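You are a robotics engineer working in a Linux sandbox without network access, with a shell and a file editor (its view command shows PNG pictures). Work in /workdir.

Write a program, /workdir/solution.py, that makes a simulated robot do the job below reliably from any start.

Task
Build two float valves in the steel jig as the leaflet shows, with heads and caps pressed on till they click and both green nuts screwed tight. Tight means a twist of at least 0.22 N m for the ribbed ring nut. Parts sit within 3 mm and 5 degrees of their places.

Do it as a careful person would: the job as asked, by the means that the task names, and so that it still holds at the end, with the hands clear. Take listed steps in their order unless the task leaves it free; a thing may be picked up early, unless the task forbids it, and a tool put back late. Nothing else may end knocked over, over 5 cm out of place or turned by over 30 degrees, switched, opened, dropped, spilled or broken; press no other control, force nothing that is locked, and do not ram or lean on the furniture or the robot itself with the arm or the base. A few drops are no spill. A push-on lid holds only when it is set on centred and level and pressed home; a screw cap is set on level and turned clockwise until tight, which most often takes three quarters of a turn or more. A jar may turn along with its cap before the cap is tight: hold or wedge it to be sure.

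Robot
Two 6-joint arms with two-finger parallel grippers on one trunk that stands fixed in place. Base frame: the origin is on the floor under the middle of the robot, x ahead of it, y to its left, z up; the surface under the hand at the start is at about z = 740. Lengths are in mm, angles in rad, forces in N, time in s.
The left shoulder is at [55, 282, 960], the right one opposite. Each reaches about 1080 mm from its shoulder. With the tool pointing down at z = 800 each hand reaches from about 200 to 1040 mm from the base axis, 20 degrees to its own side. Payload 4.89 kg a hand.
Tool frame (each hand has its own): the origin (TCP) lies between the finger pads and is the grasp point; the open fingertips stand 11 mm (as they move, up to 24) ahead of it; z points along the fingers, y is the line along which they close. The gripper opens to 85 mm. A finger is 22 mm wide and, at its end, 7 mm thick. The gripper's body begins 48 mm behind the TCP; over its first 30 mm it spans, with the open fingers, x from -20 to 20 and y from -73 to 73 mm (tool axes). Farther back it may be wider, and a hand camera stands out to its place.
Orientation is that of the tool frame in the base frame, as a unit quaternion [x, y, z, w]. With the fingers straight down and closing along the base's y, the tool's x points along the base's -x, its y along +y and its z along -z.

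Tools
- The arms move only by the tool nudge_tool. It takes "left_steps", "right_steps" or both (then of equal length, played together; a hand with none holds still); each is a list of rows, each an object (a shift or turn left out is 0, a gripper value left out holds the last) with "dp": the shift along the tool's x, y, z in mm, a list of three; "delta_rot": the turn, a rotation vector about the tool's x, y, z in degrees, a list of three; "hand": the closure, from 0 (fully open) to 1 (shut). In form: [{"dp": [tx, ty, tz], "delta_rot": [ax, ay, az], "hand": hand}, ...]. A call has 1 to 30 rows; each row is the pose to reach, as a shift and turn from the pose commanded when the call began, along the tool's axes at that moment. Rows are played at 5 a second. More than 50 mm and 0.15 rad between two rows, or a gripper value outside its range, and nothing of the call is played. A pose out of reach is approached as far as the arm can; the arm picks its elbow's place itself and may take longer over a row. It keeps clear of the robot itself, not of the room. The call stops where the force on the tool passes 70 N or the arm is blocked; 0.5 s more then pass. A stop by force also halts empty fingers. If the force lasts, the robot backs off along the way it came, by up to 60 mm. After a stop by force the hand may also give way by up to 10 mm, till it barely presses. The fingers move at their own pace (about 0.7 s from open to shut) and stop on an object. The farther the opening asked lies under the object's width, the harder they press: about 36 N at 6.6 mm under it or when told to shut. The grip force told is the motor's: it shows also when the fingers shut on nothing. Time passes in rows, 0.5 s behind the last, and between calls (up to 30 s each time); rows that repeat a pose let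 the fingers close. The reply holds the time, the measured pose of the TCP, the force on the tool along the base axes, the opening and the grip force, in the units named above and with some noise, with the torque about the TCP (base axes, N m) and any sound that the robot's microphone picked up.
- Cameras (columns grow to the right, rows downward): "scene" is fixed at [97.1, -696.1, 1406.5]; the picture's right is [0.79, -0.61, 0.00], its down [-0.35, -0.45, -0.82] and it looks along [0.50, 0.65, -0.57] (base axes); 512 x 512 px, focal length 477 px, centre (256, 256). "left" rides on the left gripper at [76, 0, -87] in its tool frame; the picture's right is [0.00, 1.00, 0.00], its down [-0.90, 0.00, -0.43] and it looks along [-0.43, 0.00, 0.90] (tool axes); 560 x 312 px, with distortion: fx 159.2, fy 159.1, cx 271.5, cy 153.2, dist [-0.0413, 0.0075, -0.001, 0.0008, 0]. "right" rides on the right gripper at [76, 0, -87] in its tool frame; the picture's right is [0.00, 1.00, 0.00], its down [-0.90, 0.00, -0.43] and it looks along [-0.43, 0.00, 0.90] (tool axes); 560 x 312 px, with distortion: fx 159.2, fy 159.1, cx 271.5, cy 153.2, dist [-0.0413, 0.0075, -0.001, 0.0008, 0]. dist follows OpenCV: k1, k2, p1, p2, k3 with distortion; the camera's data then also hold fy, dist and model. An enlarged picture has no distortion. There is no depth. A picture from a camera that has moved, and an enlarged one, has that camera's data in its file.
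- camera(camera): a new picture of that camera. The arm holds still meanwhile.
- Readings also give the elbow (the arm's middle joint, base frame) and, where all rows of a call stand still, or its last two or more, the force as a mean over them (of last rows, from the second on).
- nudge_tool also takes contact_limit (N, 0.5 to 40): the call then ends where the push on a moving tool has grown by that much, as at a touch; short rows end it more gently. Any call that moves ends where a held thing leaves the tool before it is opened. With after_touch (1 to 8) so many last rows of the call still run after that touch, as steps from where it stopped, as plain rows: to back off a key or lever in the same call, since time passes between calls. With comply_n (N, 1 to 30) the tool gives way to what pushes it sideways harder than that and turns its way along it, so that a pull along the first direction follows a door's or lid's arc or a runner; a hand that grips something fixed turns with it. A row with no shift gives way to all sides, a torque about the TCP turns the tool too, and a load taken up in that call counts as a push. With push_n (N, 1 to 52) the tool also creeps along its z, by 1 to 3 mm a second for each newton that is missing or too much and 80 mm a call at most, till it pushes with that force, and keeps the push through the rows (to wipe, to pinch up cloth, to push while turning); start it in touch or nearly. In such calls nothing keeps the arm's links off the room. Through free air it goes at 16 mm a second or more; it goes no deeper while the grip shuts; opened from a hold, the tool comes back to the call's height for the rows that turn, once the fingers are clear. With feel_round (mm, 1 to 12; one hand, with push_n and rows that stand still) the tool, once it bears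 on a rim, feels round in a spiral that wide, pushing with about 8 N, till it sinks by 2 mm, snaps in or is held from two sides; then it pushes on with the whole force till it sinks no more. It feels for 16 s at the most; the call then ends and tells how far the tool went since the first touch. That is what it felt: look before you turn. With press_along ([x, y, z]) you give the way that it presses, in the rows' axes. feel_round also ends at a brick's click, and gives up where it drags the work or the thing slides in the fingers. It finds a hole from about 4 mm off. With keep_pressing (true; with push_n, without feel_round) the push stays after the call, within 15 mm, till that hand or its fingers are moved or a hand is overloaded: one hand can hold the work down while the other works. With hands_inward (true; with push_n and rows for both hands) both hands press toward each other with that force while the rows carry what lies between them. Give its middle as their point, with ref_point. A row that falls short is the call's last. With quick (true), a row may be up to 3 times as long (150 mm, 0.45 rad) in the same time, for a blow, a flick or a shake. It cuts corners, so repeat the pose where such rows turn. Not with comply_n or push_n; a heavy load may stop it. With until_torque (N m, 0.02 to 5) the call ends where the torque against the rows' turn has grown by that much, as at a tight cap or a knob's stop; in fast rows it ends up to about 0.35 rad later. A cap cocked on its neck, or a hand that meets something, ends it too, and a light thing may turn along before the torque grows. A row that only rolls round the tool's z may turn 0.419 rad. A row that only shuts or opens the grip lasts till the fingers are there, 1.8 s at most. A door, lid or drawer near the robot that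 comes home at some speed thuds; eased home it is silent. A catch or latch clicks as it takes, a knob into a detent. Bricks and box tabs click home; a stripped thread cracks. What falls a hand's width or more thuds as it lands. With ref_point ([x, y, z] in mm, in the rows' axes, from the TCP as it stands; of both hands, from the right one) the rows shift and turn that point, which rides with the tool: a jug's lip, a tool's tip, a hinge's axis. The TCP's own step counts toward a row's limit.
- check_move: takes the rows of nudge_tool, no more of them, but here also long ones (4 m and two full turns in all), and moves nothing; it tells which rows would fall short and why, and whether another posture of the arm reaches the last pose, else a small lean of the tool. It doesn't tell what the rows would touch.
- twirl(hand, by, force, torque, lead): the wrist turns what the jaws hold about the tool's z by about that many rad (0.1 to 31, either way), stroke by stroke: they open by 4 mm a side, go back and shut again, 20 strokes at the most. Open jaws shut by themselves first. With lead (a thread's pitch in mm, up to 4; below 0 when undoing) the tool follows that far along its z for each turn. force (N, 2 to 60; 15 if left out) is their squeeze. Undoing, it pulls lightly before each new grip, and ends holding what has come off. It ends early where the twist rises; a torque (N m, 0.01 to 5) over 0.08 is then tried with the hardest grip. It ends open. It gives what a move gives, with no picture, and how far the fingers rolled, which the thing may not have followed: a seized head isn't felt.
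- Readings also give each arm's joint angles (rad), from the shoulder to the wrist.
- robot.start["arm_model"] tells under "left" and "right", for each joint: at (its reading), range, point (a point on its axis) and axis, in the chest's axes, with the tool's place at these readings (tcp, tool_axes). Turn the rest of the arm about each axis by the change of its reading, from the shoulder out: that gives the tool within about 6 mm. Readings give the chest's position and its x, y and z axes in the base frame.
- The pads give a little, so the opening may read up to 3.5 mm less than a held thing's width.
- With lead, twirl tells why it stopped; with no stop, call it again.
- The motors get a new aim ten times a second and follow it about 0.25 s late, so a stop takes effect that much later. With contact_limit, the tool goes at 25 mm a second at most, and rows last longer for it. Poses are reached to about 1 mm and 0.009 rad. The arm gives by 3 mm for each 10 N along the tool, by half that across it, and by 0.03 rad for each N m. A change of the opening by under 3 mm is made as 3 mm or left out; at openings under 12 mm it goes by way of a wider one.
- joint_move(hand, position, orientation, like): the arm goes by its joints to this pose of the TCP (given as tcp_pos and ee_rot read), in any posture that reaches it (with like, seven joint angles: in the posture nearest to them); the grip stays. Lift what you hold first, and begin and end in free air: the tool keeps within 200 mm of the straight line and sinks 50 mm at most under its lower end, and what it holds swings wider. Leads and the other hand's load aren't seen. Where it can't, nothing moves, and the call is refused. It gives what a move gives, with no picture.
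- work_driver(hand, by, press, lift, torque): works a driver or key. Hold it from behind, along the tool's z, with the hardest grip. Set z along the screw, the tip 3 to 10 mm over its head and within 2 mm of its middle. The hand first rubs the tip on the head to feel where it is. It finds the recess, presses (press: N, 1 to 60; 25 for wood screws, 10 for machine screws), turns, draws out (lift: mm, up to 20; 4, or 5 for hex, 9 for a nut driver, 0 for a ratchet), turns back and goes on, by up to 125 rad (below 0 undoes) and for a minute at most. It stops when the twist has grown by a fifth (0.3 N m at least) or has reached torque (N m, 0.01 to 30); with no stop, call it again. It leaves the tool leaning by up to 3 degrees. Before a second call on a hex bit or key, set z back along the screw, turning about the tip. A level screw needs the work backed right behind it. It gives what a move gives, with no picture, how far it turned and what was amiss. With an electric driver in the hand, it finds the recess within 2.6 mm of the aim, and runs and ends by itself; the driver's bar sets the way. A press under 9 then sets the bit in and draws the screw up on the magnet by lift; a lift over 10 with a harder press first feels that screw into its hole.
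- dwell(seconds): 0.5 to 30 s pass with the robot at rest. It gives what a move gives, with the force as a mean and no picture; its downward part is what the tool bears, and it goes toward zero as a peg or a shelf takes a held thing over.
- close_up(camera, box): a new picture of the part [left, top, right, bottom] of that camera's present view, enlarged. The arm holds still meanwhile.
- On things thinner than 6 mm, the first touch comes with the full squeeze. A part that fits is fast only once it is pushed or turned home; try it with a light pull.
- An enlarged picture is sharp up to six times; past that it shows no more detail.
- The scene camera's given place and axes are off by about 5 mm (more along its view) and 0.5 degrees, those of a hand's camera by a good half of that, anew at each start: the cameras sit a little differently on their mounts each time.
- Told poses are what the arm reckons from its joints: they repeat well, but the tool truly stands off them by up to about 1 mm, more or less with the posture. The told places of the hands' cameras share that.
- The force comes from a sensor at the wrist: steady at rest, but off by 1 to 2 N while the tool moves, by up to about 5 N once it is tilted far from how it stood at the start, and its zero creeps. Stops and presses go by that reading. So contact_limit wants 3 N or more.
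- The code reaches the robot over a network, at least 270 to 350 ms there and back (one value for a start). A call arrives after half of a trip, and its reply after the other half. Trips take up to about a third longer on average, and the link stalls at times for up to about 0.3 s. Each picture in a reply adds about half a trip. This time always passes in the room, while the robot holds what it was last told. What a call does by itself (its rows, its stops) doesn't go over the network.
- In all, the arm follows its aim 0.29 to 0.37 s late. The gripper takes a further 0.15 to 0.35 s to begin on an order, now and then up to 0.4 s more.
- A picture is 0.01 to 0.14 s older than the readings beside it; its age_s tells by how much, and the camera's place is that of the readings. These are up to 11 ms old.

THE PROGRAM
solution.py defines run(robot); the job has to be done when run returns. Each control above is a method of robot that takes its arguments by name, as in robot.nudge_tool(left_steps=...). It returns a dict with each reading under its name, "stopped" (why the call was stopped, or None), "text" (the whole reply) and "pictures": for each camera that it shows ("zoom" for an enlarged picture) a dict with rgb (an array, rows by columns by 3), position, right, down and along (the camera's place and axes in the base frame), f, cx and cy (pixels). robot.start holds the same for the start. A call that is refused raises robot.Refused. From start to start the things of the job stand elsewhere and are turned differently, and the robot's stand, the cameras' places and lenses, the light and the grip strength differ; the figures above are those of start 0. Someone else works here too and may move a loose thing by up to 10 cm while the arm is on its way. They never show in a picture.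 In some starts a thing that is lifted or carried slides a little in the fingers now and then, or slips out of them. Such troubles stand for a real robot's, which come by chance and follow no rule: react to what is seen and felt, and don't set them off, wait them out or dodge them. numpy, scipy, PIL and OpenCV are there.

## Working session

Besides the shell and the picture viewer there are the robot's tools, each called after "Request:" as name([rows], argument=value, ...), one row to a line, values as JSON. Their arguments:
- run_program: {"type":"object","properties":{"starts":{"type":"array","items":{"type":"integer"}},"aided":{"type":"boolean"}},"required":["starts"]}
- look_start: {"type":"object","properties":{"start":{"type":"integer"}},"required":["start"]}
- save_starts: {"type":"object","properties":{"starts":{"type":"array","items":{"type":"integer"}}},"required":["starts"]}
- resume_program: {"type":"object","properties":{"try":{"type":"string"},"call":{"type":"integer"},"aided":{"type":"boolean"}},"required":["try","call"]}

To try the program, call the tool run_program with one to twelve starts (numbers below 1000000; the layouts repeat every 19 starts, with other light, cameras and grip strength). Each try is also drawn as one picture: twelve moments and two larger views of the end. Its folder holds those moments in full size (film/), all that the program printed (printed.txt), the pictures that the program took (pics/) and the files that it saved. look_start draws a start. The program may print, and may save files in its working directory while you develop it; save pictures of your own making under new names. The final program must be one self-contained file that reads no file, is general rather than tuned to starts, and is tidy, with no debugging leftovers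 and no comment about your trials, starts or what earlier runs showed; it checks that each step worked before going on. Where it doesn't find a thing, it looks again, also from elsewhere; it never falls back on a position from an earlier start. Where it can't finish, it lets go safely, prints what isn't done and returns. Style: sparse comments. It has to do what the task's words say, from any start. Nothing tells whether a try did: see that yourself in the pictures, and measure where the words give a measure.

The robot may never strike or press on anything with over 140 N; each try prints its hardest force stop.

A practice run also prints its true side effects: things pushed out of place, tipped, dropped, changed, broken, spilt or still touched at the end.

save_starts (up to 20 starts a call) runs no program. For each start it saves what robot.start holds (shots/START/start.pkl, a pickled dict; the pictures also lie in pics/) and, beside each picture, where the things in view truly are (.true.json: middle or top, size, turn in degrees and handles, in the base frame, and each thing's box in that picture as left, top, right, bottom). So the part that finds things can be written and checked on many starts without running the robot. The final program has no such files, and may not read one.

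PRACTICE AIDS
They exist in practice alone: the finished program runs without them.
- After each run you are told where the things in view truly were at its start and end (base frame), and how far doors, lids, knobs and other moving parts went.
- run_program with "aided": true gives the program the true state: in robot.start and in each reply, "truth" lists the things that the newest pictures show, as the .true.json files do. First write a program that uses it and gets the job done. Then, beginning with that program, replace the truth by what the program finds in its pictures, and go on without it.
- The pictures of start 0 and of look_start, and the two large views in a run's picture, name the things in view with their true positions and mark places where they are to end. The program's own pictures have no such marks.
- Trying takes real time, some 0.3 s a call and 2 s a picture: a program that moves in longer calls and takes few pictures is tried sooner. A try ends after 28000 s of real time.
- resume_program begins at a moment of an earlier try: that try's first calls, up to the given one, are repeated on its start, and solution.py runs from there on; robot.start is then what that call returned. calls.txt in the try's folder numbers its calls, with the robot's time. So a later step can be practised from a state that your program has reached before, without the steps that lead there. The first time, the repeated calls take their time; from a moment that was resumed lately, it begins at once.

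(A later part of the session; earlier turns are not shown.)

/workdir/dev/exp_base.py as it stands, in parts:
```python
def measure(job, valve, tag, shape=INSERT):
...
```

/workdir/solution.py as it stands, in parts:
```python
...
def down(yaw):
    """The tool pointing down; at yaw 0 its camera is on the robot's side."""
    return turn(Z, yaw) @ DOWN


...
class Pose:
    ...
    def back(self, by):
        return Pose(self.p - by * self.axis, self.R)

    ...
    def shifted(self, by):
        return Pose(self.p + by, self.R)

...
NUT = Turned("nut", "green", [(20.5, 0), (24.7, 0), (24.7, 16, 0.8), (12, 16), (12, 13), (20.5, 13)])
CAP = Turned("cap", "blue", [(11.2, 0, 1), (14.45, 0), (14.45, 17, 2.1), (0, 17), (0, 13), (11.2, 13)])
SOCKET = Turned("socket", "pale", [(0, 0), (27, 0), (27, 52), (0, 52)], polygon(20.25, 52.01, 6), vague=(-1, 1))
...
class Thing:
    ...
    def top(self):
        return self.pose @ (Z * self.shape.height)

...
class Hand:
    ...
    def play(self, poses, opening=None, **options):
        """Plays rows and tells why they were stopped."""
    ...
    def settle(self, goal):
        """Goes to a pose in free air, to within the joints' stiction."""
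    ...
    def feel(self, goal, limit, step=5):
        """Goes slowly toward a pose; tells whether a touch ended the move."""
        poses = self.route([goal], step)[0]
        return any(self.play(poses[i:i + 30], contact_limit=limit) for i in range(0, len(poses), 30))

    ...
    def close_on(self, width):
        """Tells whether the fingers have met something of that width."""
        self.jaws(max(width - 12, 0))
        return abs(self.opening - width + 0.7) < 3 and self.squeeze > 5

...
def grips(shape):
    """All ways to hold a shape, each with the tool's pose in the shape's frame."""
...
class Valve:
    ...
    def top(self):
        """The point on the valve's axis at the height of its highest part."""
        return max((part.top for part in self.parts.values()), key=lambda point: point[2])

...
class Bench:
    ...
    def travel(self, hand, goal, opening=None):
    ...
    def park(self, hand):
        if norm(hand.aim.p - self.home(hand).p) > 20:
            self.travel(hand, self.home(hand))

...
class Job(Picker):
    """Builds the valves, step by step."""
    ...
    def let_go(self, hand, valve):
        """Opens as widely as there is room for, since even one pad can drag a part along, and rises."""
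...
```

```bash
cd /workdir; cat src/50_plan.py src/55_bench.py
```

```text
# The width that the pads meet, the place on the part's axis, and how far the fingertips reach past it.
HOLDS = {
    TUBE: {"top": [(22, 170, 28)], "side": [(22, h, 9) for h in (100, 118, 82, 66)], "bottom": [(20.8, 0, 25)]},
    COLLAR: {"top": [(33.8, 24, 16)], "side": [(33.8, 12, 10)]},
    GUARD: {"top": [(57, 36, 18)], "side": [(57, 18, 12)], "bottom": [(57, 0, 18)]},
    FLOAT: {"top": [(48.6, 50, 16)], "side": [(48.6, 15, 12)], "bottom": [(48.6, 0, 16)]},
    FILTER: {"top": [(12.4, 44, 9)], "side": [(13.2, h, 5.5) for h in (17, 9, 1)], "bottom": [(13.2, 0, 16)]},
    HEAD: {"top": [(40, 52, 13)], "side": [(40, 50, 10), (42, 30, 10)], "bottom": [(29.8, 0, 12)]},
    DIAPHRAGM: {"top": [(11.5, 13.7, 8)], "side": [(31.8, 2, 8)], "bottom": [(31.8, 0, 5)]},
    INSERT: {"top": [(22, 27, 16)], "side": [(37, 0, 10)], "bottom": [(37, 0, 10)]},
    NUT: {"top": [(49.4, 16, 13)], "side": [(49.4, 8, 12)], "bottom": [(49.4, 0, 12)]},
    CAP: {"top": [(28.8, 17, 13)], "side": [(28.8, 8, 9)], "bottom": [(28.8, 0, 12)]},
}
# The tool's lean from the part's axis, its roll, and what that costs.
STANCES = {
    "top": [(0, 0, 0)],
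    "side": [(lean, roll, cost + roll / 3) for lean, cost in ((90, 100), (75, 103), (60, 120), (105, 120), (120, 145))
             for roll in (0, 180)],
    "bottom": [(180, 0, 220)],
}
Grip = namedtuple("Grip", "kind width depth pose cost opening")
CRUISE = JIG_TOP + 15


@lru_cache(maxsize=None)
def grips(shape):
    """All ways to hold a shape, each with the tool's pose in the shape's frame."""
    found = []
    for kind, holds in HOLDS[shape].items():
        for (rank, (width, height, full)), (lean, roll, cost) in product(enumerate(holds), STANCES[kind]):
            for depth, around in product((full, 0.68 * full), range(0, 360, 10 if kind == "side" else 6)):
                R = turn(Z, around) @ turn(Y, -lean) @ DOWN @ turn(Z, roll)
                pose = Pose(Z * height, R).back(tip_ahead(width) - depth)
                if shape is not HEAD or gripper(round(width + 4)).distance(pose.inv() @ shape.cloud[::3]).min() > 0:
                    own = cost + 6 * rank + 18 * (depth < full)
                    found += [Grip(kind, width, depth, pose, own + more, width + slack) for slack, more in ((13, 0), (7, 12))]
    return found


def yaw_of(R):
    return heading(-(swing(R[:, 2], -Z) @ R)[:, 0])


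def lowest(pose, opening, held=None):
    points = gripper(round(opening)).cloud
    points = np.vstack([points, held.cloud]) if held else points
    return (points @ pose.R[2]).min() + pose.p[2]


class Room:
    """What a hand has to keep clear of: things, and balls that cover the other arm."""
    FAR = 30

    def __init__(self, hand, things, balls):
        self.hand, self.balls = hand, balls
        self.tree = cKDTree(np.vstack([thing.cloud for thing in things]), balanced_tree=False, compact_nodes=False)

    def gap(self, pose, opening, held=None):
        """How near the gripper, and what it holds, come to anything."""
        body, back = gripper(round(opening)), pose.inv()
        near = back @ self.tree.data[self.tree.query_ball_point(pose @ [10, 0, -75], 115 + self.FAR)]
        gap = min(body.distance(near).min(initial=self.FAR), body.distance(back @ self.balls).min() - Chain.RADIUS)
        if held:
            gap = min(gap, self.tree.query(pose @ held.cloud[::7], distance_upper_bound=self.FAR)[0].min())
        return gap

    def arm_gap(self, q):
        balls = self.hand.chain.balls(q)
        gaps = (self.tree.query(balls, distance_upper_bound=Chain.RADIUS + self.FAR)[0].min(), balls[:, 2].min() - MAT,
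                norm(balls[:, None] - self.balls, axis=-1).min() - Chain.RADIUS, TRUNK.distance(balls).min())
        return min(gaps) - Chain.RADIUS

    def passable(self, goals, opening):
        """Whether the way through the goals is free; it may be narrow only over its ends."""
        hand, q = self.hand, self.hand.q
        try:
            poses = [pose for leg in hand.route(goals, 20) for pose in leg]
        except OutOfReach:
            return False
        ends = [(end.p[:2], min(self.gap(end, opening, hand.held) - 1.5, 6)) for end in (hand.aim, goals[-1])]
        for pose in poses:
            margin = min(18, *(gap + 0.25 * norm(pose.p[:2] - place) for place, gap in ends))
            q = hand.chain.solve(pose, q)
            if q is None or self.gap(pose, opening, hand.held) < margin or self.arm_gap(q) < 5:
                return False
        return True

    def ways(self, goal, opening, middle):
        """The free ways to a pose, the plainest first."""
        for vias in detours(self.hand.aim, goal, middle, lambda pose: lowest(pose, opening, self.hand.held)):
            goals = [via for via, last in zip(vias, [self.hand.aim] + vias) if not same(via, last) and not same(via, goal)]
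            if self.passable(goals + [goal], opening):
                yield goals + [goal]

    def best_grip(self, thing, extra=lambda grip, pose: 0):
        """The cheapest grip on a thing that the hand can reach from above, with its whole cost."""
        floor = MAT if thing.cloud[:, 2].min() > MAT - 2.5 else TABLE
        options = []
        for grip in grips(thing.shape):
            if -thing.pose.R[2] @ grip.pose.axis > np.cos(np.radians(55)):
                pose = thing.pose @ grip.pose
                cost = grip.cost + 0.02 * angle(pose.axis, -Z) ** 2 + 0.06 * abs(yaw_of(pose.R)) + extra(grip, pose)
                options.append((cost, grip, pose))
        best, least = None, np.inf
        for cost, grip, pose in sorted(options, key=lambda option: option[0]):
            if cost >= least:
                break
            tips = min(lowest(pose, opening) for opening in (grip.width, grip.opening))
            gap = self.gap(pose, grip.opening)
            cost += 4 * max(MAT + 1 - tips, 0) + 6 * max(9 - gap, 0)
            if tips < floor + 0.3 or gap < 1 or cost >= least:
                continue
            above = [pose.back(by) for by in (15, 30, 50, approach(thing, grip))]
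            cost += 8 * max(min(gap, 9) - min(self.gap(step, grip.opening) for step in above), 0)
            postures = [self.hand.chain.posture(step) for step in (pose, above[-1].back(15))] if cost < least else [None]
            if all(q is not None and self.arm_gap(q) > 8 for q in postures):
                best, least = grip, cost
        return best, least


def approach(thing, grip):
    """How far back from a grip the fingertips are well clear of the thing."""
    if grip.kind == "side":
        return grip.depth + thing.shape.radius + 30
    return tip_ahead(grip.opening) - (grip.pose.inv() @ thing.shape.cloud)[:, 2].min() + 30


def centred(pose):
    """A part's pose in the tool after the pads have pushed its axis into the plane between them."""
    return Pose(pose.p * [1, 0, 1], swing(pose.axis, unit(pose.axis * [1, 0, 1])) @ pose.R)


def same(a, b):
    return norm(a.p - b.p) < 1 and norm(a.R - b.R) < 0.01


def detours(start, goal, middle, bottom):
    """Ways between two poses: straight; up, across and down; nearer to the middle; and then at random."""
    if min(bottom(start), bottom(goal)) > CRUISE or norm(goal.p - start.p) < 110:
        yield []
    base = max(end.p[2] + CRUISE - bottom(end) for end in (start, goal))
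    for pull in (0, 0.3, 0.6):
        for z in np.arange(max(base, min(start.p[2], goal.p[2])), 1190, 35):
            a, b = (Pose([*end.p[:2] + pull * (middle - end.p)[:2], z if pull else max(z, end.p[2])], end.R)
                    for end in (start, goal))
            yield from ([a, b], [a, Pose(b.p, a.R), b], [a, Pose(a.p, b.R), b])
    rng = np.random.default_rng(0)
    for spread in np.linspace(30, 130, 200):
        a, b = (end.shifted(rng.normal(0, spread, 3) + Z * spread / 2) for end in (start, goal))
        c = Pose(middle + rng.normal(0, spread, 3), down(yaw_of(goal.R)))
        vias = [a, c, b] if rng.random() < 0.5 else [a, b]
        if min(via.p[2] for via in vias) > base:
            yield vias


# How far ahead of the jig and to each side of it the cameras look, and the rating that a find needs.
SURVEYS = [((-60, 80, 220), (110, 270, 430), 0.73), ((-200, 0, 150), (0, 190, 350, 520), 0.62)]


class Valve:
    def __init__(self, name, socket):
        self.name, self.parts, self.doubts = name, {SOCKET: socket}, []

    @property
    def top(self):
        """The point on the valve's axis at the height of its highest part."""
        return max((part.top for part in self.parts.values()), key=lambda point: point[2])

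    def is_under(self, thing):
        return norm((thing.middle - self.top)[:2]) < 25 and thing.top[2] > JIG_TOP


class Bench:
    """Knows where things are, and moves the hands among them."""

    def __init__(self, robot):
        self.hands = [Hand(robot, "left"), Hand(robot, "right")]
        self.jig = self.leaflet = None
        self.fixed, self.loose, self.valves, self.vacant = [], [], [], []
        self.surveys = cycle(SURVEYS)

    def other(self, hand):
        return self.hands[hand is self.hands[0]]

    def hand_at(self, place):
        return self.hands[int(place[1] < self.jig.p[1])]

    def things(self):
        return self.fixed + self.loose + [part for valve in self.valves for part in valve.parts.values()]

    def near(self, hand, thing):
        """What may hide a thing from a hand's camera."""
        return thing.neighbours(self.things() + [self.other(hand).body])

    def room(self, hand, but=None):
        other = self.other(hand)
        bodies = [other.body] + ([other.load] if other.held and not but else [])
        return Room(hand, [thing for thing in self.things() if thing is not but] + bodies, other.chain.balls(other.q))

    def home(self, hand):
        return Pose(self.jig.p + [-70, hand.sign * 330, 250], DOWN)

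    def travel(self, hand, goal, opening=None):
        middle = self.jig.p + [-50, hand.sign * 150, 250]
        ways = self.room(hand).ways(goal, max(hand.opening, opening or 0), middle)
        goals = next(filter(hand.approves, islice(ways, 15)), None)
        if not goals:
            raise OutOfReach(f"the {hand.side} arm has no free way to {goal.p.round()}")
        note("way", hand.side, [g.p.round() for g in goals])
        hand.move(*goals, opening=opening)

    def try_travel(self, hand, goal, opening=None):
        if hand.chain.posture(goal) is None or self.room(hand).gap(goal, max(hand.opening, opening or 0), hand.held) < 8:
            return False
        try:
            self.travel(hand, goal, opening)
        except OutOfReach:
            return False
        return True

    def park(self, hand):
        if norm(hand.aim.p - self.home(hand).p) > 20:
            self.travel(hand, self.home(hand))

    def look_round(self, hand, thing, pose, shifts, count, opening=None):
        """Views of a thing from the first few places round a pose that are free."""
        views = []
        for shift in shifts:
            if len(views) < count and self.try_travel(hand, pose @ Pose(shift), opening):
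                views.append(hand.look(thing.middle, 2 * thing.shape.size + 30))
        if not views:
            raise OutOfReach(f"the {hand.side} hand can't get to look at the {thing.shape.name}")
        return views

    def learn_jig(self):
        """Finds the jig with each hand, and from it how the cameras sit."""
        for hand in self.hands[::-1]:
            other = self.other(hand)
            other.move(Pose([560, other.sign * 380, 1080], DOWN))
            for x, y in ((660, 0), (560, 0), (660, 150), (560, -150), (760, 100)):
                hand.move(Pose([x, hand.sign * (40 + y) - 35, 1060], DOWN))
                view = hand.snap([130, 20, 420, 180])
                hand.balance = view.white_balance()
                jig = find_jig(view)
                if jig and self.calibrate(hand, jig):
                    break
            else:
                raise Trouble("the jig was not found")
        self.fixed = [Thing(PLATE, self.jig @ Pose([-60, 0, PLATE_TOP - JIG_TOP]))]
        self.valves = [Valve(hand.side, Thing(SOCKET, self.jig @ pose)) for hand, (_, pose) in zip(self.hands, SOCKETS.members)]

    def calibrate(self, hand, jig):
        views = []
        for R, aside, distance in ((DOWN, -70, 260), (DOWN, 240, 240), (turn(X, -25 * hand.sign) @ DOWN, 0, 200),
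                                   (turn(Y, -25) @ DOWN, 0, 175), (down(90), 0, 150), (DOWN, 0, 150), (down(-90), 0, 150)):
            pose = Pose(jig.p + Y * hand.sign * aside, R).back(distance)
            if hand.reaches(pose):
                hand.move(pose)
                views += [hand.look(jig @ [0, y, 0], 80) for y in (60, -60)]
        hand.mount = MOUNT
        sockets = calibrate(hand, views, jig) if len(views) >= 6 else None
        note("calibrated", hand.side, len(views), sockets and (sockets.pose.p, sockets.support), hand.mount.p - MOUNT.p)
        if not sockets or sockets.support < 0.3:
            return False
        self.jig = self.jig or Pose([*sockets.pose.p[:2], JIG_TOP], sockets.pose.R)
        hand.align(self.jig.p - sockets.pose.p)
        return True

    def sweep(self, hand, spots):
        """Wide views from above these spots; the hand leans to see those that it can't get over."""
        views = []
        self.park(self.other(hand))
        for x, y in spots:
            for lean, z in ((0, 1010), (0, 1050), (15, 1010), (30, 990), (40, 960)):
                if self.try_travel(hand, Pose([x - 5.5 * lean, y, z], turn(Y, -lean) @ DOWN), 85):
                    views.append(hand.snap([135, 22, 409, 175]))
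                    break
        return views

    def survey(self):
        """Looks over the whole bench, each time from other places."""
        views, (rows, columns, rating) = [], next(self.surveys)
        for hand in self.hands:
            spots = [self.jig.p[:2] + [x, hand.sign * y] for i, x in enumerate(rows) for y in columns[::(-1) ** i]]
            views += self.sweep(hand, spots)
        low, high = self.jig.p[:2] + [min(rows) - 160, -max(columns) - 210], self.jig.p[:2] + [400, max(columns) + 210]
        low = np.r_[low, TABLE]
        first = self.leaflet is None
        if first:
            self.leaflet = find_leaflet(views, low, high)
            if self.leaflet is None:
                raise Trouble("the leaflet was not found")
            self.fixed.insert(0, self.leaflet)
        self.update(views, low, high, rating)
        if first:
            self.fixed += find_holders(views, low, high, self.loose)

    def search(self, place):
        """Looks again at the bench round a place."""
        hand = self.hand_at(place)
        if hand.held:
            hand = self.other(hand)
        spots = [place[:2] + [x, y] for x, y in ((-60, -110), (-60, 110), (0, 0), (70, 110), (70, -110))]
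        self.update(self.sweep(hand, spots), np.r_[place[:2] - 170, TABLE], place[:2] + 170)

    def missing(self):
        known = self.things() + [hand.held for hand in self.hands if hand.held]
        return [shape for shape in PARTS for _ in range(2 - sum(thing.shape is shape for thing in known))]

    def forget(self, thing):
        """Notes that a close look didn't show a loose part at its place."""
        self.loose.remove(thing)
        self.vacant.append(thing)

    def update(self, views, low, high, rating=0.73):
        """Forgets the loose parts in a box that are no longer there, and looks for all that are missing."""
        def enough(thing):
            return rating + 0.1 * sum(old.shape is thing.shape and norm(old.middle - thing.middle) < 20 for old in self.vacant)
        for thing in list(self.loose):
            seen = [view for view in views_of_thing(thing, views) if view.shows(thing.middle, 10)]
            if len(seen) > 1 and (low[:2] < thing.middle[:2]).all() and (thing.middle[:2] < high).all():
                fit(thing, seen, thing.neighbours(self.things()), reach=2.5, freedom=(3, 3, 1, 5, 5, 5))
                if thing.support < 0.45:
                    note("gone", thing.shape.name, thing.middle, thing.support)
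                    self.loose.remove(thing)
        if self.missing() and views:
            known = [thing for thing in self.things() if thing.shape not in HOLDERS]
            found = find_parts(self.missing(), views, low, high, known, enough)
            note("found", [(t.shape.name, t.middle.round(), round(t.tilt), round(t.support, 2)) for t in found])
            self.loose += found
```

```bash
cd /workdir; cat dev/exp_base.py; ls dev; cat dev/t_lean2.py; cat dev/build.py; cat dev/sum.sh; ls runs | tail -30; nproc; free -g
```

```text
def measure(job, valve, tag, shape=INSERT):
    hand, axis = job.hand_at(valve.top), valve.parts[SOCKET].top[:2]
    mate = valve.parts[shape]
    views = job.look_round(hand, mate, Pose([*axis, 1045], DOWN), STEREO, 2, 60)
    seen = fit(mate.copy(), views, job.near(hand, mate), 2.5, UPRIGHT)
    mate.pose = seen.pose
    print('MEASURE', tag, seen.top[:2] - axis, round(seen.support, 2))
    return seen.top[:2] - axis
base0.py
build.py
cache_0.pkl
cache_1.pkl
cache_10.pkl
cache_11.pkl
cache_12.pkl
cache_13.pkl
cache_14.pkl
cache_15.pkl
cache_16.pkl
cache_17.pkl
cache_18.pkl
cache_2.pkl
cache_3.pkl
cache_4.pkl
cache_5.pkl
cache_6.pkl
cache_7.pkl
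cache_8.pkl
cache_9.pkl
devlog.py
dry.py
dryall.sh
exp_base.py
findall.sh
fixed_0.pkl
fixed_1.pkl
fixed_10.pkl
fixed_11.pkl
fixed_12.pkl
fixed_13.pkl
fixed_14.pkl
fixed_15.pkl
fixed_16.pkl
fixed_17.pkl
fixed_18.pkl
fixed_2.pkl
fixed_3.pkl
fixed_4.pkl
fixed_5.pkl
fixed_6.pkl
fixed_7.pkl
fixed_8.pkl
fixed_9.pkl
found_0.pkl
found_1.pkl
found_10.pkl
found_11.pkl
found_12.pkl
found_13.pkl
found_14.pkl
found_15.pkl
found_16.pkl
found_17.pkl
found_18.pkl
found_2.pkl
found_3.pkl
found_4.pkl
found_5.pkl
found_6.pkl
found_7.pkl
found_8.pkl
found_9.pkl
kin.py
last_dev_solution.py
lg.sh
lib.py
mlog.py
mont.py
mounts.pkl
p_geo.py
p_mech.py
p_survey.py
p_t.py
raw.py
run.py
sub.py
sum.sh
t_centre.py
t_find.py
t_findall.py
t_lean.py
t_lean2.py
t_mem.py
t_pin.py
exec(open('/workdir/dev/run.py').read())
np.set_printoptions(precision=1,suppress=True,linewidth=220,sign=' ')
for name in sys.argv[1:]:
    R=Run(name); S=R.state()
    for vn,parts in S['valves']:
        ax=unpack(parts[0]).top[:2]
        out=f"{name} {vn:5s}"
        ids=[i for i in R.ids('spout','head') if norm(unpack(R.fits[i]['thing']).top[:2]-ax)<10]
        for i in ids[:1]+ids[-1:]:
            t,V,O=R.fit(i)
            fit(t,V,O,1.5,(2,2,0.3,3,3,3))
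            out+=f" | head tilt{np.degrees(t.pose.axis[:2])} neck{t.pose.p[:2]-ax} top{t.top[:2]-ax}"
        for sh in (NUT,CAP):
            for o in O:
                if o.shape is sh and norm(o.top[:2]-ax)<10:
                    o=o.stood_on([*o.top[:2],SEATS[sh][0]]); fit(o,V,[p for p in O if p.shape is not sh]+[t],2.5,UPRIGHT); out+=f" {sh.name}{o.middle[:2]-ax}"
        out+=f" |{norm(o.middle[:2]-ax):.1f}|"
        print(out)
"""python dev/build.py [final | RUN CALL]"""
import glob, pickle, re, sys
src = ''.join(open(f).read() for f in sorted(glob.glob('/workdir/src/*.py')))
if sys.argv[1:] == ['final']:
    src = ''.join(l for l in src.splitlines(True) if not re.match(r'\s*note(_\w+)?\(', l))
else:
    src += '\nRESUME = %r\n' % ((pickle.dumps(pickle.load(open(f'/workdir/runs/{sys.argv[1]}/log.pkl', 'rb'))['states'][int(sys.argv[2])]), int(sys.argv[2])) if sys.argv[1:] else None,) + open('/workdir/dev/devlog.py').read()
compile(src, 'solution.py', 'exec')
open('/workdir/solution.py', 'w').write(src)
for d in /workdir/runs/$1_start*; do echo "== $(basename $d): $(tr '\n' ' ' < $d/printed.txt | cut -c1-200)"; grep "TROUBLE\|END\|BLOCKED\|SHORT\|Error\|thud\|crack" $d/log.txt | sed 's/array//g; s/  */ /g' | cut -c1-${W:-150}; done
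025_start8
026_start5
027_start5
028_start5
029_start5
030_start5
031_start5
032_start5
033_start8
034_start0
035_start0
036_start39
036_start40
036_start42
036_start43
036_start44
036_start45
036_start47
036_start48
036_start49
036_start50
036_start52
036_start54
037_start54
038_start54
039_start40
040_start40
041_start54
042_start54
043_start54
2
               total        used        free      shared  buff/cache   available
Mem:               3           0           3           0           0           3
Swap:              0           0           0
```

```bash
cd /workdir; tail -60 solution.py; cat runs/043_start54/printed.txt | head -40; cat runs/042_start54/printed.txt | head -40; cat dev/devlog.py
```

```text
_run = run
def run(robot):
    robot = _Counted(robot)
    keys = ('arm_model', 'chest position', 'chest axes', 'pictures')
    if RESUME:
        state = pickle.loads(RESUME[0])
        robot.start = dict(robot.start, **state['start'])
        _N['calls'] = RESUME[1]
        init = Job.__init__
        def restored(self, robot):
            init(self, robot)
            _restore(self, state)
        Job.__init__ = restored
    _N['start'] = {k: robot.start[k] for k in keys}
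    _N['start']['pictures'] = {s: {k: v for k, v in p.items() if k != 'rgb'} for s, p in robot.start['pictures'].items()}
    t0, t1 = time.process_time(), time.time()
    try:
        _run(robot)
    except Exception as e:
        note(traceback.format_exc())
        print('ERR', repr(e))
    finally:
        import resource; note('END cpu', time.process_time() - t0, 'real', time.time() - t1, 'MB', resource.getrusage(resource.RUSAGE_SELF).ru_maxrss // 1024)
        for v in _VIEWS:
            hand = v.pop('hand')
            v.update(mount=(hand.mount.p, hand.mount.R), balance=hand.balance)
        pickle.dump(dict(fits=_FITS, views=_VIEWS, states=_N.get('states')), open('log.pkl', 'wb'))

def measure(job, valve, tag, shape=INSERT):
    hand, axis = job.hand_at(valve.top), valve.parts[SOCKET].top[:2]
    mate = valve.parts[shape]
    views = job.look_round(hand, mate, Pose([*axis, 1045], DOWN), STEREO, 2, 60)
    seen = fit(mate.copy(), views, job.near(hand, mate), 2.5, UPRIGHT)
    mate.pose = seen.pose
    print('MEASURE', tag, seen.top[:2] - axis, round(seen.support, 2))
    return seen.top[:2] - axis
def experiment(self):
    valve = self.valves[0]
    hand, knob = self.hands[0], valve.parts[NUT]
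    axis = valve.parts[SOCKET].top[:2]
    grip = hand.grip = grips(NUT)[0]
    self.park(self.hands[1])
    off = measure(self, valve, 'base', CAP)
    for swivel, push, lean in ((0, 0, 0), (15, 0, 0), (15, 0, 0), (0, 4, 2), (0, 4, 2), (15, 3, 1), (15, 3, 1)):
        way = unit([*off, 0])
        yaw = wrap(heading(way) - 90, 180)
        start = Pose([*axis, knob.pose.p[2] + grip.pose.p[2]], down(yaw))
        self.travel(hand, start.back(50), grip.opening)
        hand.settle(start.back(50))
        hand.feel(start, 8, 10)
        hand.close_on(grip.width)
        bent = start.shifted(-way * push).turned(turn(np.cross(way, Z), lean), start.p - way * push)
        hand.move(bent, step=2)
        print('   bent', (swivel, push, lean), hand.pose.p - start.p, hand.force, hand.torque * 100)
        if swivel:
            hand.move(*(bent @ Pose([0, 0, 0], turn(Z, a)) for a in (swivel, -swivel, 0)), step=2)
        hand.move(start, step=2)
        self.let_go(hand, valve)
        off = measure(self, valve, '  free', CAP)
Job.build = experiment
MEASURE base [ 2.  -1.5] 0.6
   bent (0, 0, 0) [-0.3 -0.1  0.9] [-0.9  1.2  1.7] [-18.  -5.   2.]
MEASURE   free [ 1.6 -1.5] 0.59
   bent (15, 0, 0) [-0.7 -0.1  0.6] [-0.2  1.3  0.9] [-24.  -7.   1.]
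MEASURE   free [ 1.8 -1.8] 0.6
   bent (15, 0, 0) [ 0.1 -0.1  0.7] [-0.3  1.   1. ] [-21.  -7.   2.]
MEASURE   free [ 0.9 -1.6] 0.62
   bent (0, 4, 2) [-2.7  3.   0.9] [-0.7  0.9  1. ] [-14.  -5.   4.]
MEASURE   free [ 0.9 -1.5] 0.59
   bent (0, 4, 2) [-2.4  3.2  0.9] [-0.1  1.3  2.6] [-12.  -7.   3.]
MEASURE   free [ 0.9 -1. ] 0.61
   bent (15, 3, 1) [-2.3  1.4  0.2] [-0.3  0.5  0.6] [-15.  -8.   1.]
MEASURE   free [ 1.  -1.1] 0.53
   bent (15, 3, 1) [-1.9  1.4  0.5] [-0.3  1.4  0.5] [-14. -14.   4.]
MEASURE   free [ 0.9 -0.5] 0.58
The left valve has all its parts.
The right valve has all its parts.
MEASURE base [-0.5 -0. ] 0.75
   held (0, 0) [-0.7  0.  -0.7] [-0.2  0.1  0.1] [-0.5 -0.1  0.4] [ 1. -2.  2.] 55.1
MEASURE   gripped [-0.1 -0.6] 0.73
MEASURE   free [-0.3 -0.1] 0.78
   held (0, 0) [-0.6  0.1  0.3] [-0.2  0.1  0.1] [-0.7  0.2  0.4] [-2.  0. -3.] 55.1
MEASURE   gripped [-0.3 -0.4] 0.81
MEASURE   free [-0.5 -0.2] 0.73
   held (1.5, 0) [ 0.  -0.1 -0.4] [0.6 0.1 0.1] [-0.3 -0.1  0.7] [2. 3. 2.] 55.7
MEASURE   gripped [-0.1  1.6] 0.69
MEASURE   free [-0.6  0.2] 0.75
   held (-1.5, 0) [ 0.2 -0.3 -0.4] [-0.  -0.2  0. ] [ 0.1 -0.1  0.9] [-1.  6.  2.] 54.8
MEASURE   gripped [ 0.2 -3.7] 0.71
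MEASURE   free [-0.9 -1.4] 0.76
   held (0, -3) [-0.6  0.5 -0.4] [ 0.1  0.2 -0. ] [-0.3  0.1  0. ] [ 0. -5. -3.] 54.8
MEASURE   gripped [-0.6 -1.1] 0.71
MEASURE   free [-0.7 -1.2] 0.75
   held (0, 3) [ 0.  -0.1  0. ] [-0.2  0.1  0. ] [-0.2  0.   0.1] [-4. -3. -3.] 56.0
MEASURE   gripped [-0.4 -1.7] 0.76
MEASURE   free [-1.  -0.9] 0.78
   held (0, 0) [0.5 0.  0.3] [-0.2 -0.2 -0. ] [-0.2  0.   0.8] [-2.  3.  1.] 54.8
MEASURE   gripped [-0.2 -2.1] 0.76
MEASURE   free [-0.4 -1.9] 0.72
   held (3, -3) [0.1 0.3 0.1] [-0.1  0.1  0.3] [-0.5 -0.1  0.9] [ 1.  5. -2.] 54.8
MEASURE   gripped [ 0.3 -1.1] 0.31
MEASURE   free [-0.5 -0.8] 0.77
The left valve isn't done: it lacks the nut; it lacks the cap.
The right valve isn't done: it lacks the cap.


import pickle, sys, time, traceback, os
np.set_printoptions(precision=1, suppress=True, linewidth=250, legacy='1.25')
_LOG = open('log.txt', 'w', buffering=1)
_FITS, _VIEWS, _N = [], [], dict(calls=0, clock=0)
_SHAPES = {s.name: s for s in (*PARTS, SOCKET)} | {'plate': PLATE, 'leaflet': LEAFLET, 'sockets': SOCKETS} | {f'holder{i}': s for i, s in enumerate(HOLDERS)}
def _pack(t):
    name = next((k for k, s in _SHAPES.items() if s is t.shape), None)
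    return (name or 'gripper%d' % round(2 * t.shape.centres[0][1] - 7), t.pose.p, t.pose.R)
def _unpack(t):
    return Thing(_SHAPES[t[0]], Pose(t[1], t[2]))
def note(*words):
    print(f"[{_N['calls']} {_N['clock']:.0f}s]", *(round(float(w), 2) if isinstance(w, (float, np.floating)) else w for w in words), file=_LOG)
def note_view(view, picture):
    view.index = len(_VIEWS)
    _VIEWS.append(dict(call=_N['calls'], side=view.hand.side, opening=view.opening, shift=view.hand.shift, hand=view.hand,
                       pic={k: v for k, v in picture.items() if k != 'rgb'}))
def note_fit(tag, thing, views, others):
    note('  fit', len(_FITS), tag, thing.shape.name, thing.middle, 'tilt', thing.tilt, 'support', thing.support, 'latest', thing.latest)
    _FITS.append(dict(tag=tag, thing=_pack(thing), views=[v.index for v in views], others=[_pack(o) for o in others], support=thing.support))
def note_reply(hand, reply):
    _N['clock'], _N['text'] = reply['clock'], reply.get('text', '')
    if reply.get('stopped') or reply.get('heard'):
        note('    reply', hand.side, hand.pose.p, 'F', hand.force, 'open', hand.opening, (reply['stopped'] or '')[:110], reply.get('heard') or '')
def note_check(hand, text):
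    if 'every row' not in text:
        note('    CHECK', hand.side, text[:200])
def note_short(hand, off, stopped):
    if not stopped:
        note('    SHORT', hand.side, off.p, np.degrees(rotvec(off.R)), 'F', hand.force, 'q', hand.q * 10, '|', _N['text'].split('clock')[0][:400].replace('\n', ' '))
def note_state(job):
    hands = [dict(mount=(h.mount.p, h.mount.R), balance=h.balance, bias=h.bias, shift=h.shift, aim=(h.aim.p, h.aim.R), width=h.width,
                  held=h.held and _pack(h.held), grip=h.grip and tuple(h.grip._replace(pose=(h.grip.pose.p, h.grip.pose.R)))) for h in job.hands]
    state = dict(hands=hands, jig=(job.jig.p, job.jig.R), fixed=[_pack(t) for t in job.fixed], loose=[_pack(t) for t in job.loose],
                 valves=[(v.name, [_pack(t) for t in v.parts.values()]) for v in job.valves], start=_N['start'])
    note('STATE')
    _N.setdefault('states', {})[_N['calls']] = state
class _Counted:
    def __init__(self, robot):
        self._robot, self.Refused, self.start = robot, robot.Refused, robot.start
    def __getattr__(self, name):
        def call(**kw):
            reply = getattr(self._robot, name)(**kw)
            _N['calls'] += 1
            return reply
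        return call
def _restore(job, state):
    for h, s in zip(job.hands, state['hands']):
        h.mount, h.balance, h.bias, h.shift, h.width = Pose(*s['mount']), s['balance'], s['bias'], s['shift'], s['width']
        h.read(h.robot.start)
        h.aim = Pose(*s['aim'])
        h.held = s['held'] and _unpack(s['held'])
        h.grip = s['grip'] and Grip(*s['grip'])._replace(pose=Pose(*s['grip'][3]))
    job.jig, job.fixed, job.loose = Pose(*state['jig']), [_unpack(t) for t in state['fixed']], [_unpack(t) for t in state['loose']]
    job.leaflet = job.fixed[0]
    for name, parts in state['valves']:
        parts = [_unpack(t) for t in parts]
        job.valves.append(Valve(name, parts[0]))
        job.valves[-1].parts = {t.shape: t for t in parts}
_run = run
def run(robot):
    robot = _Counted(robot)
    keys = ('arm_model', 'chest position', 'chest axes', 'pictures')
    if RESUME:
        state = pickle.loads(RESUME[0])
        robot.start = dict(robot.start, **state['start'])
        _N['calls'] = RESUME[1]
        init = Job.__init__
        def restored(self, robot):
            init(self, robot)
            _restore(self, state)
        Job.__init__ = restored
    _N['start'] = {k: robot.start[k] for k in keys}
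    _N['start']['pictures'] = {s: {k: v for k, v in p.items() if k != 'rgb'} for s, p in robot.start['pictures'].items()}
    t0, t1 = time.process_time(), time.time()
    try:
        _run(robot)
    except Exception as e:
        note(traceback.format_exc())
        print('ERR', repr(e))
    finally:
        import resource; note('END cpu', time.process_time() - t0, 'real', time.time() - t1, 'MB', resource.getrusage(resource.RUSAGE_SELF).ru_maxrss // 1024)
        for v in _VIEWS:
            hand = v.pop('hand')
            v.update(mount=(hand.mount.p, hand.mount.R), balance=hand.balance)
        pickle.dump(dict(fits=_FITS, views=_VIEWS, states=_N.get('states')), open('log.pkl', 'wb'))
```

```bash
cd /workdir; python dev/t_lean2.py 036_start44 036_start47 036_start48 036_start49 036_start52 041_start54 2>&1 | tail -20; ls runs/036_start44; cat runs/036_start44/*.json | head -c 3000
```

```text
036_start44 left  | head tilt[-0.   0.4] neck[-0.3 -0.1] top[-0.4  0.2] | head tilt[ 1.1 -0.4] neck[-0.3 -0.3] top[ 0.7 -0.6] nut[ 0.5 -0.4] cap[ 0.7 -0.9] |1.2|
036_start44 right | head tilt[-0.3  0.4] neck[-0.2  0. ] top[-0.5  0.4] | head tilt[ 0.6  0.2] neck[-0.2 -0.1] top[ 0.3  0.1] nut[ 0.2  0.1] cap[ 0.8  0.1] |0.8|
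036_start47 left  | head tilt[ 3.  0.] neck[-0.5 -0.2] top[ 2.2 -0.2] | head tilt[ 2.5 -0.3] neck[-0.3 -0. ] top[ 1.9 -0.3] nut[ 1.9 -0.1] cap[ 2.2 -0. ] |2.2|
036_start47 right | head tilt[ 0.5  0.2] neck[-0.7 -0. ] top[-0.3  0.2] | head tilt[ 1.  -0.4] neck[-0.6 -0.5] top[ 0.3 -0.9] nut[ 0.2 -0.6] cap[ 0.4 -0. ] |0.4|
036_start48 left  | head tilt[-0.5  0.6] neck[-0.4 -0.3] top[-0.9  0.3] | head tilt[ 2.5 -1.1] neck[-0.4  0.1] top[ 1.8 -0.9] nut[ 1.6 -0.3] cap[ 2.4 -0.7] |2.6|
036_start48 right | head tilt[ 0.1  0.1] neck[-0.1  0.2] top[-0.1  0.4] | head tilt[ 0.6 -0.8] neck[-0.4  0.2] top[ 0.2 -0.5] nut[ 0.1 -0.4] cap[ 0.2 -0.6] |0.7|
036_start49 left  | head tilt[ 0.7  0.7] neck[-0.6 -0.6] top[-0.   0.1] | head tilt[ 1.6 -0.6] neck[-0.4 -0.2] top[ 1.1 -0.7] nut[ 0.8 -0.6] cap[ 1.3 -0.9] |1.6|
036_start49 right | head tilt[ 0.2 -0.3] neck[-0.3  0.1] top[-0.1 -0.2] | head tilt[ 0.8 -0.5] neck[-0.3 -0.1] top[ 0.4 -0.6] nut[ 0.3 -0.4] cap[ 0.5 -0.7] |0.9|
036_start52 left  | head tilt[ 0.  1.] neck[-0.8 -0.6] top[-0.7  0.3] | head tilt[ 0.7 -1.1] neck[-0.4 -0. ] top[ 0.2 -1. ] nut[-0.  -0.6] cap[ 0.  -1.7] |1.7|
036_start52 right | head tilt[ 0.1  0.6] neck[-0.3 -0. ] top[-0.2  0.5] | head tilt[ 1.5 -1. ] neck[-0.3  0.4] top[ 1.1 -0.5] nut[ 1.  -0.4] cap[ 1.2 -1. ] |1.6|
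041_start54 left  | head tilt[-0.5  0.4] neck[ 0.2  0. ] top[-0.2  0.4] | head tilt[ 1.9 -2.3] neck[ 0.1  0.4] top[ 1.9 -1.6] nut[ 1.8 -1. ] cap[ 2.2 -1.5] |2.7|
041_start54 right | head tilt[ 0.1  0.5] neck[-0.3 -0.3] top[-0.2  0.1] | head tilt[ 0.7 -1.1] neck[-0.5 -0.1] top[ 0.2 -1.1] nut[-0.  -0.8] cap[-0.1 -1.1] |1.1|
calls.txt
film
film.png
log.pkl
log.txt
pics
printed.txt
solution.pycat: 'runs/036_start44/*.json': No such file or directory
```

```bash
cd /workdir; grep -n "press\|set on cap\|set on head\|snap\|twirl" runs/041_start54/log.txt | cut -c1-170 | head -90; grep -n "press\|set on cap\|set on head\|snap" runs/036_start48/log.txt | cut -c1-170 | tail -40
```

```text
96:[519 829s] set on head right bottom [ 661.3 -150.5  913.7] seat 909 drop -2.0 [-0.3  0.8  1.1]
97:[520 830s]    press 1.5 [ 660.8 -150.7  975.5] [0.4 0.6 3.5]
98:[521 831s]    press 3.0 [ 660.9 -150.7  975.5] [0.  0.5 5.4]
99:[522 833s]    press 4.5 [ 661.  -150.6  975.4] [-0.6  0.4  9.6]
100:[523 834s]    press 6.0 [ 661.2 -150.6  975.4] [-0.7  0.3 11.4]
101:[524 835s]    press 7.5 [ 661.3 -150.5  975. ] [-1.3  0.2 14.6]
102:[525 837s]    press 9.0 [ 660.9 -150.9  974.6] [-0.6  0.9 16.6]
103:[526 838s]    press 10.5 [ 661.1 -150.6  974.2] [-1.3  0.1 18.7]
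104:[527 840s]     reply right [ 660.9 -150.7  970.1] F [-0.6  0.4 14.2] open 40.3  snap
105:[527 840s]    press 12.0 [ 660.9 -150.7  970.1] [-0.6  0.4 14.2]
139:[596 942s] set on head left bottom [661.4 -30.1 913.7] seat 909 drop -2.0 [0.1 0.7 1.2]
140:[597 944s]    press 1.5 [661.1 -30.7 978.5] [-0.1  0.4  2.8]
141:[598 945s]    press 3.0 [661.  -30.7 978.5] [-0.2  0.1  4.8]
142:[599 946s]    press 4.5 [661.  -30.7 978.4] [-0.6 -0.2  9. ]
143:[600 948s]    press 6.0 [661.1 -30.7 978.4] [-0.9 -0.2 11.1]
144:[601 949s]    press 7.5 [661.2 -30.6 978.2] [-1.2 -0.4 14.4]
145:[602 950s]    press 9.0 [661.3 -30.6 977.8] [-1.3 -0.7 16.2]
146:[603 952s]    press 10.5 [661.1 -30.8 977.4] [-1.2 -0.7 18.3]
147:[604 953s]    press 12.0 [661.1 -30.5 977.2] [-1.5 -0.9 20.2]
148:[605 954s]     reply right [661.  -30.9 973.3] F [-0.9 -0.4 16.6] open 40.0  snap
149:[605 954s]    press 13.5 [661.  -30.9 973.3] [-0.9 -0.4 16.6]
275:[842 1328s] twirl 12.01 False [ 659.4 -150.6  979. ] [-2. -9. -2.] 55.1
277:[843 1370s] twirl 6.96 True [ 658.6 -151.2  977.9] [ 4. -8. -3.] 55.1
303:[896 1496s] twirl 12.01 False [661.  -31.3 978.7] [-16.  -6.   2.] 55.1
305:[897 1545s] twirl 6.93 True [661.2 -32.2 977.5] [-18.   5.   1.] 55.1
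329:[945 1612s] set on cap right bottom [ 660.6 -151.4  973.3] seat 971 drop -2.0 [-0.4  0.7  2. ]
330:[946 1613s]    press 1.5 [ 661.1 -152.  1000.6] [-0.2  0.7  4.5]
331:[947 1614s]    press 3.0 [ 661.3 -151.7 1000.5] [-0.2  1.   6.5]
332:[948 1616s]    press 4.5 [ 661.6 -151.5 1000.3] [-0.9  0.7 10.1]
333:[949 1617s]    press 6.0 [ 661.7 -152.1 1000.3] [-0.8  1.1 12.3]
334:[950 1618s]    press 7.5 [ 662.1 -151.9 1000.2] [-0.8  0.2 14.3]
335:[951 1620s]     reply right [ 661.6 -152.1  999.5] F [-0.6  1.3 16.9] open 28.7  snap
336:[951 1620s]    press 9.0 [ 661.6 -152.1  999.5] [-0.6  1.3 16.9]
359:[996 1677s] set on cap left bottom [662.8 -32.6 981.9] seat 971 drop -2.0 [-0.5  1.8  1. ]
360:[997 1678s]    press 1.5 [ 663.4  -32.6 1007.9] [-0.3  1.9  4.2]
361:[998 1680s]    press 3.0 [ 663.4  -32.5 1007.8] [-0.4  1.9  6.3]
362:[999 1681s]    press 4.5 [ 662.6  -32.8 1002.8] [-0.3  1.4  0.1]
363:[1000 1682s]    press 6.0 [ 662.8  -33.  1001.7] [-0.4  1.5 -0.1]
364:[1001 1684s]    press 7.5 [ 662.7  -33.  1000.3] [-0.6  1.4  0.1]
365:[1002 1685s]    press 9.0 [662.8 -32.9 999.1] [-0.6  1.4  0.4]
366:[1003 1686s]    press 10.5 [662.9 -32.8 999. ] [-0.6  1.8  3.7]
367:[1004 1688s]    press 12.0 [663.2 -32.7 998.9] [-0.7  1.9  5.8]
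368:[1005 1689s]    press 13.5 [663.3 -32.7 998.8] [-0.8  2.   9.4]
369:[1006 1691s]    press 15.0 [662.8 -32.6 998.6] [-0.6  2.2 11.9]
370:[1007 1692s]    press 16.5 [663.2 -32.8 998.6] [-0.8  1.8 13.4]
371:[1008 1693s]     reply left [663.2 -33.  997.5] F [-0.8  2.2 14.7] open 28.7  snap
372:[1008 1693s]    press 18.0 [663.2 -33.  997.5] [-0.8  2.2 14.7]
284:[458 777s] set on head right bottom [611.1 -98.6 913.5] seat 909 drop -2.0 [ 0.5  0.1 -0.5]
285:[459 779s]    press 1.5 [610.9 -99.2 974.9] [-0.1  0.7  2.4]
286:[460 780s]    press 3.0 [610.9 -99.1 974.9] [-0.6  0.2  5.1]
287:[461 782s]    press 4.5 [611.  -99.1 974.8] [-1.   0.2  9.2]
288:[462 783s]    press 6.0 [611.1 -99.  974.8] [-1.2 -0.2 11.7]
289:[463 784s]    press 7.5 [611.2 -98.9 974.5] [-1.5 -0.3 15.2]
290:[464 786s]    press 9.0 [611.5 -98.9 974.3] [-1.5 -0.5 17.1]
291:[465 787s]    press 10.5 [611.7 -98.8 974. ] [-1.9 -0.6 19.2]
292:[466 788s]     reply right [611.7 -98.9 969.8] F [-1.6 -0.6 14.2] open 40.6  snap
293:[466 788s]    press 12.0 [611.7 -98.9 969.8] [-1.6 -0.6 14.2]
327:[519 886s] set on head left bottom [610.8  21.1 913.8] seat 909 drop -2.0 [0. 0. 0.]
328:[520 888s]    press 1.5 [610.6  20.8 975.2] [-0.2 -0.1  2.8]
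329:[521 889s]    press 3.0 [610.6  20.7 975.2] [-0.5  0.   4.9]
330:[522 890s]    press 4.5 [610.6  20.8 975.2] [-0.9 -0.4  8.7]
331:[523 892s]    press 6.0 [610.7  20.8 975.1] [-1.2 -0.5 10.9]
332:[524 893s]    press 7.5 [610.8  20.9 974.8] [-1.3 -0.6 14.1]
333:[525 895s]    press 9.0 [610.6  20.8 974.5] [-1.1 -0.3 16. ]
334:[526 896s]    press 10.5 [611.   21.1 974.1] [-1.4 -1.  17.8]
335:[527 897s]    press 12.0 [610.7  20.8 973.6] [-1.3 -0.6 19.4]
336:[528 899s]     reply right [611.   21.2 969.8] F [-1.2 -0.8 15.2] open 40.6  snap
337:[528 899s]    press 13.5 [611.   21.2 969.8] [-1.2 -0.8 15.2]
514:[772 1506s] set on cap right bottom [611.5 -99.6 973.4] seat 971 drop -2.0 [-0.2  0.7  8.6]
515:[773 1508s]    press 1.5 [611.8 -99.9 998.9] [ 0.2  1.3 10.9]
516:[774 1509s]    press 3.0 [612.3 -99.5 998.8] [-1.   0.1 14.6]
517:[775 1510s]     reply right [611.6 -99.2 997.9] F [ 0.  -0.1 15.4] open 28.9  snap
518:[775 1510s]    press 4.5 [611.6 -99.2 997.9] [ 0.  -0.1 15.4]
540:[810 1565s] set on cap left bottom [612.9  20.1 972.6] seat 971 drop -2.0 [-0.7  0.8  7.5]
541:[811 1566s]    press 1.5 [614.6  20.2 999.6] [-1.   0.9  9.8]
542:[812 1568s]    press 3.0 [614.3  20.6 999.4] [-0.9  0.9 11.8]
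543:[813 1569s]    press 4.5 [614.7  19.9 999.1] [-0.9  1.  13.5]
544:[814 1571s]     reply left [614.4  20.4 998.3] F [-0.5  0.3 16.7] open 28.9  snap
545:[814 1571s]    press 6.0 [614.4  20.4 998.3] [-0.5  0.3 16.7]
```

```bash
cd /workdir; python dev/build.py 041_start54 1017; cat dev/exp_base.py >> solution.py; cat >> solution.py <<'EOF'
def experiment(self):
    valve = self.valves[0]
    hand, knob = self.hands[0], valve.parts[NUT]
    axis = valve.parts[SOCKET].top[:2]
    grip = hand.grip = grips(NUT)[0]
    self.park(self.hands[1])
    off = measure(self, valve, 'base', CAP)
    for wish, depth in (((0, 0), 7), ((0, 0), 7), ((-2, 1.5), 7), ((0, 0), 7), ((2, 2), 4), ((0, 0), 4), ((0, 0), 9)):
        start = Pose([*axis + 0.75 * off, knob.pose.p[2] + grip.pose.p[2]], down(0))
        self.travel(hand, start.back(50), grip.opening)
        hand.settle(start.back(50))
        hand.feel(start, 8, 10)
        hand.close_on(grip.width)
        print('   gripped', hand.pose.p - start.p, hand.force, hand.torque * 100)
        hand.play([start.shifted(-Z * depth)] * 2)
        print('   loaded', hand.pose.p - start.p, hand.force, hand.torque * 100)
        goal = axis + 0.75 * np.array(wish)
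        for _ in range(3):
            hand.play([hand.aim.shifted([*(goal - hand.pose.p[:2]), 0])] * 2)
            print('   shifted', hand.pose.p[:2] - goal, hand.force, hand.torque * 100)
        hand.play([Pose([*goal, start.p[2]], start.R)] * 2)
        print('   eased', hand.pose.p[:2] - goal, hand.force, hand.torque * 100)
        self.let_go(hand, valve)
        off = measure(self, valve, f'  free {wish} {depth}', CAP)
Job.build = experiment
EOF
```

```text
(no output)
```

Request:
resume_program(try="041_start54", call=1017)

```text
start 54: the program ran to its end; ended at 1912 s after 149 calls; force stops 0; side effects: none; picture: runs/044_start54/film.png
truly, at the start (base frame, mm): riser tube middle [803.0, 290.0, 831.0], turned 53.0 degrees; height collar middle [696.0, 160.0, 758.0], turned 90.0 degrees; float guard middle [723.0, 223.0, 764.0], turned 82.0 degrees; ring float middle [803.0, 88.0, 771.0], turned 2.0 degrees; inlet filter middle [594.0, 70.0, 768.0], turned 120.0 degrees; rubber diaphragm middle [509.0, 148.0, 747.0], turned 63.0 degrees; pilot insert middle [644.0, 213.0, 759.0], turned -102.0 degrees; riser tube middle [611.0, -477.0, 831.0], turned 131.0 degrees; height collar middle [680.0, -360.0, 758.0], turned -90.0 degrees; float guard middle [782.0, -350.0, 764.0], turned 32.0 degrees; ring float middle [796.0, -455.0, 771.0], turned 137.0 degrees; inlet filter middle [518.0, -308.0, 748.0], turned -112.0 degrees; rubber diaphragm middle [543.0, -462.0, 751.0], turned -104.0 degrees; pilot insert middle [595.0, -334.0, 759.0], turned -90.0 degrees; spout head middle [665.0, 78.0, 763.0], turned 140.0 degrees; ribbed ring nut middle [685.0, 312.0, 754.0], turned 40.0 degrees
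truly, at the end (base frame, mm): riser tube middle [660.0, -30.0, 842.0], turned 87.0 degrees; height collar middle [660.0, -30.0, 818.0], turned 79.0 degrees; float guard middle [660.0, -30.0, 848.0], turned 80.0 degrees; ring float middle [659.0, -30.0, 859.0], turned 0.0 degrees; pilot insert middle [662.0, -32.0, 969.0], turned -103.0 degrees; riser tube middle [660.0, -151.0, 842.0], turned 150.0 degrees; height collar middle [660.0, -150.0, 818.0], turned -52.0 degrees; float guard middle [660.0, -150.0, 848.0], turned 46.0 degrees; ring float middle [660.0, -151.0, 859.0], turned 136.0 degrees; pilot insert middle [660.0, -151.0, 969.0], turned -89.0 degrees; spout head middle [660.0, -38.0, 934.0], turned -92.0 degrees; ribbed ring nut middle [662.0, -32.0, 960.0], turned -59.0 degrees; dust cap middle [662.0, -33.0, 979.0], turned 39.0 degrees; spout head middle [660.0, -158.0, 935.0], turned -88.0 degrees; ribbed ring nut middle [660.0, -151.0, 960.0], turned 84.0 degrees; dust cap middle [660.0, -151.0, 979.0], turned -87.0 degrees
[-31. -16.   3.]
   eased [ 0.2 -0.3] [0.3 0.  2.8] [-30. -17.   1.]
MEASURE   free (0, 0) 7 [ 1.7 -1.9] 0.56
   gripped [ 0.1 -0.1  0.8] [-0.5  1.7  0.9] [-25.  -5.   1.]
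   loaded [ 0.4 -0.2  0.8] [-1.2  2.6 13.8] [-17.   0.   1.]
   shifted [ 0.6 -0.7] [ 1.   0.5 13. ] [-33. -11.   2.]
   shifted [ 0.1 -0.3] [ 1.1  0.2 14.9] [-30.  -8.   2.]
   shifted [ 0.1 -0.2] [ 1.   0.3 15. ] [-31. -11.   3.]
   eased [ 0.4 -0.6] [0.1 0.6 2.3] [-31. -13.   3.]
MEASURE   free (0, 0) 7 [ 1.5 -2.1] 0.57
   gripped [-0.4 -0.5  0.8] [-0.1  1.4  0.3] [-23.  -5.   1.]
   loaded [-0.2 -0.4  0.8] [-0.9  2.4 13.4] [-16.   3.   1.]
   shifted [ 0.4 -0.8] [ 1.2  0.  13.8] [-40.  -5.   1.]
   shifted [ 0.3 -0.8] [ 0.9  0.2 14. ] [-39.  -7.   2.]
   shifted [0.1 0.3] [ 0.9 -0.4 14.3] [-40.  -4.   3.]
   eased [-0.4 -0.9] [0.5 1.  0.9] [-29.  -7.   2.]
MEASURE   free (-2, 1.5) 7 [ 1.6 -2.3] 0.55
   gripped [-0.6  0.1 -0.2] [-0.5  1.1  0.6] [-23. -10.   2.]
   loaded [-0.3 -0.  -0.3] [-1.6  1.7 13.4] [-9. -2.  2.]
   shifted [ 0.6 -0.8] [-0.2  0.  12.5] [-34. -12.   0.]
   shifted [0.3 0.3] [ 0.1 -0.5 13.3] [-40. -11.   2.]
   shifted [ 0.2 -0.1] [ 0.  -0.5 13. ] [-27. -14.   2.]
   eased [-0.3  0.5] [0.1 0.1 1.1] [-36. -16.   2.]
MEASURE   free (0, 0) 7 [ 1.8 -2.6] 0.56
   gripped [ 0.4 -0.   0.8] [-0.6  1.7  0.8] [-24. -10.   0.]
   loaded [ 0.5 -0.   0.8] [-1.3  2.2  8.3] [-20.  -2.   0.]
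   shifted [ 0.2 -1.3] [-0.6 -1.   8.8] [-38.  -7.   1.]
   shifted [ 0.4 -0.3] [-0.2 -0.7  8.6] [-47.  -4.   3.]
   shifted [-0.2  0.6] [-0.2 -0.9  8.7] [-49. -14.   3.]
   eased [ 0.3 -0.5] [-0.6  0.4  2.8] [-37.  -8.   2.]
MEASURE   free (2, 2) 4 [ 1.8 -3.9] 0.56
   gripped [-0.1  0.3  0.5] [-0.1  1.2  0.7] [-23.  -4.   1.]
   loaded [-0.1  0.2  0.5] [-0.8  1.7  8.1] [-18.   4.   1.]
   shifted [ 0.4 -1.1] [-0.3 -0.3  8.2] [-28.   0.   3.]
   shifted [-0.2 -0.1] [ 0.1 -1.1  8.6] [-41.  -9.   2.]
   shifted [-0.2 -0.1] [ 0.1 -1.1  8.5] [-40.  -9.   2.]
   eased [-0.  -0.8] [ 0.1 -0.5  2.6] [-37. -11.   1.]
MEASURE   free (0, 0) 4 [ 1.8 -3.9] 0.59
   gripped [-0.1 -0.2  0.2] [-0.6  1.1  0.8] [-20. -10.   1.]
   loaded [ 1.  -0.3  0. ] [-1.   1.6 16.9] [-5. -8.  1.]
   shifted [ 0.2 -1.2] [ 0.8 -0.1 15.9] [-14. -14.   0.]
   shifted [-0.1  0.2] [ 0.5 -0.6 16.4] [-16. -13.   1.]
   shifted [-0.1  0.2] [ 0.3 -0.4 16.7] [-18. -12.   2.]
   eased [ 0.3 -0.1] [0.  0.7 0.3] [-29. -17.   1.]
MEASURE   free (0, 0) 9 [ 2.3 -3. ] 0.57
The left valve has all its parts.
The right valve has all its parts.
```

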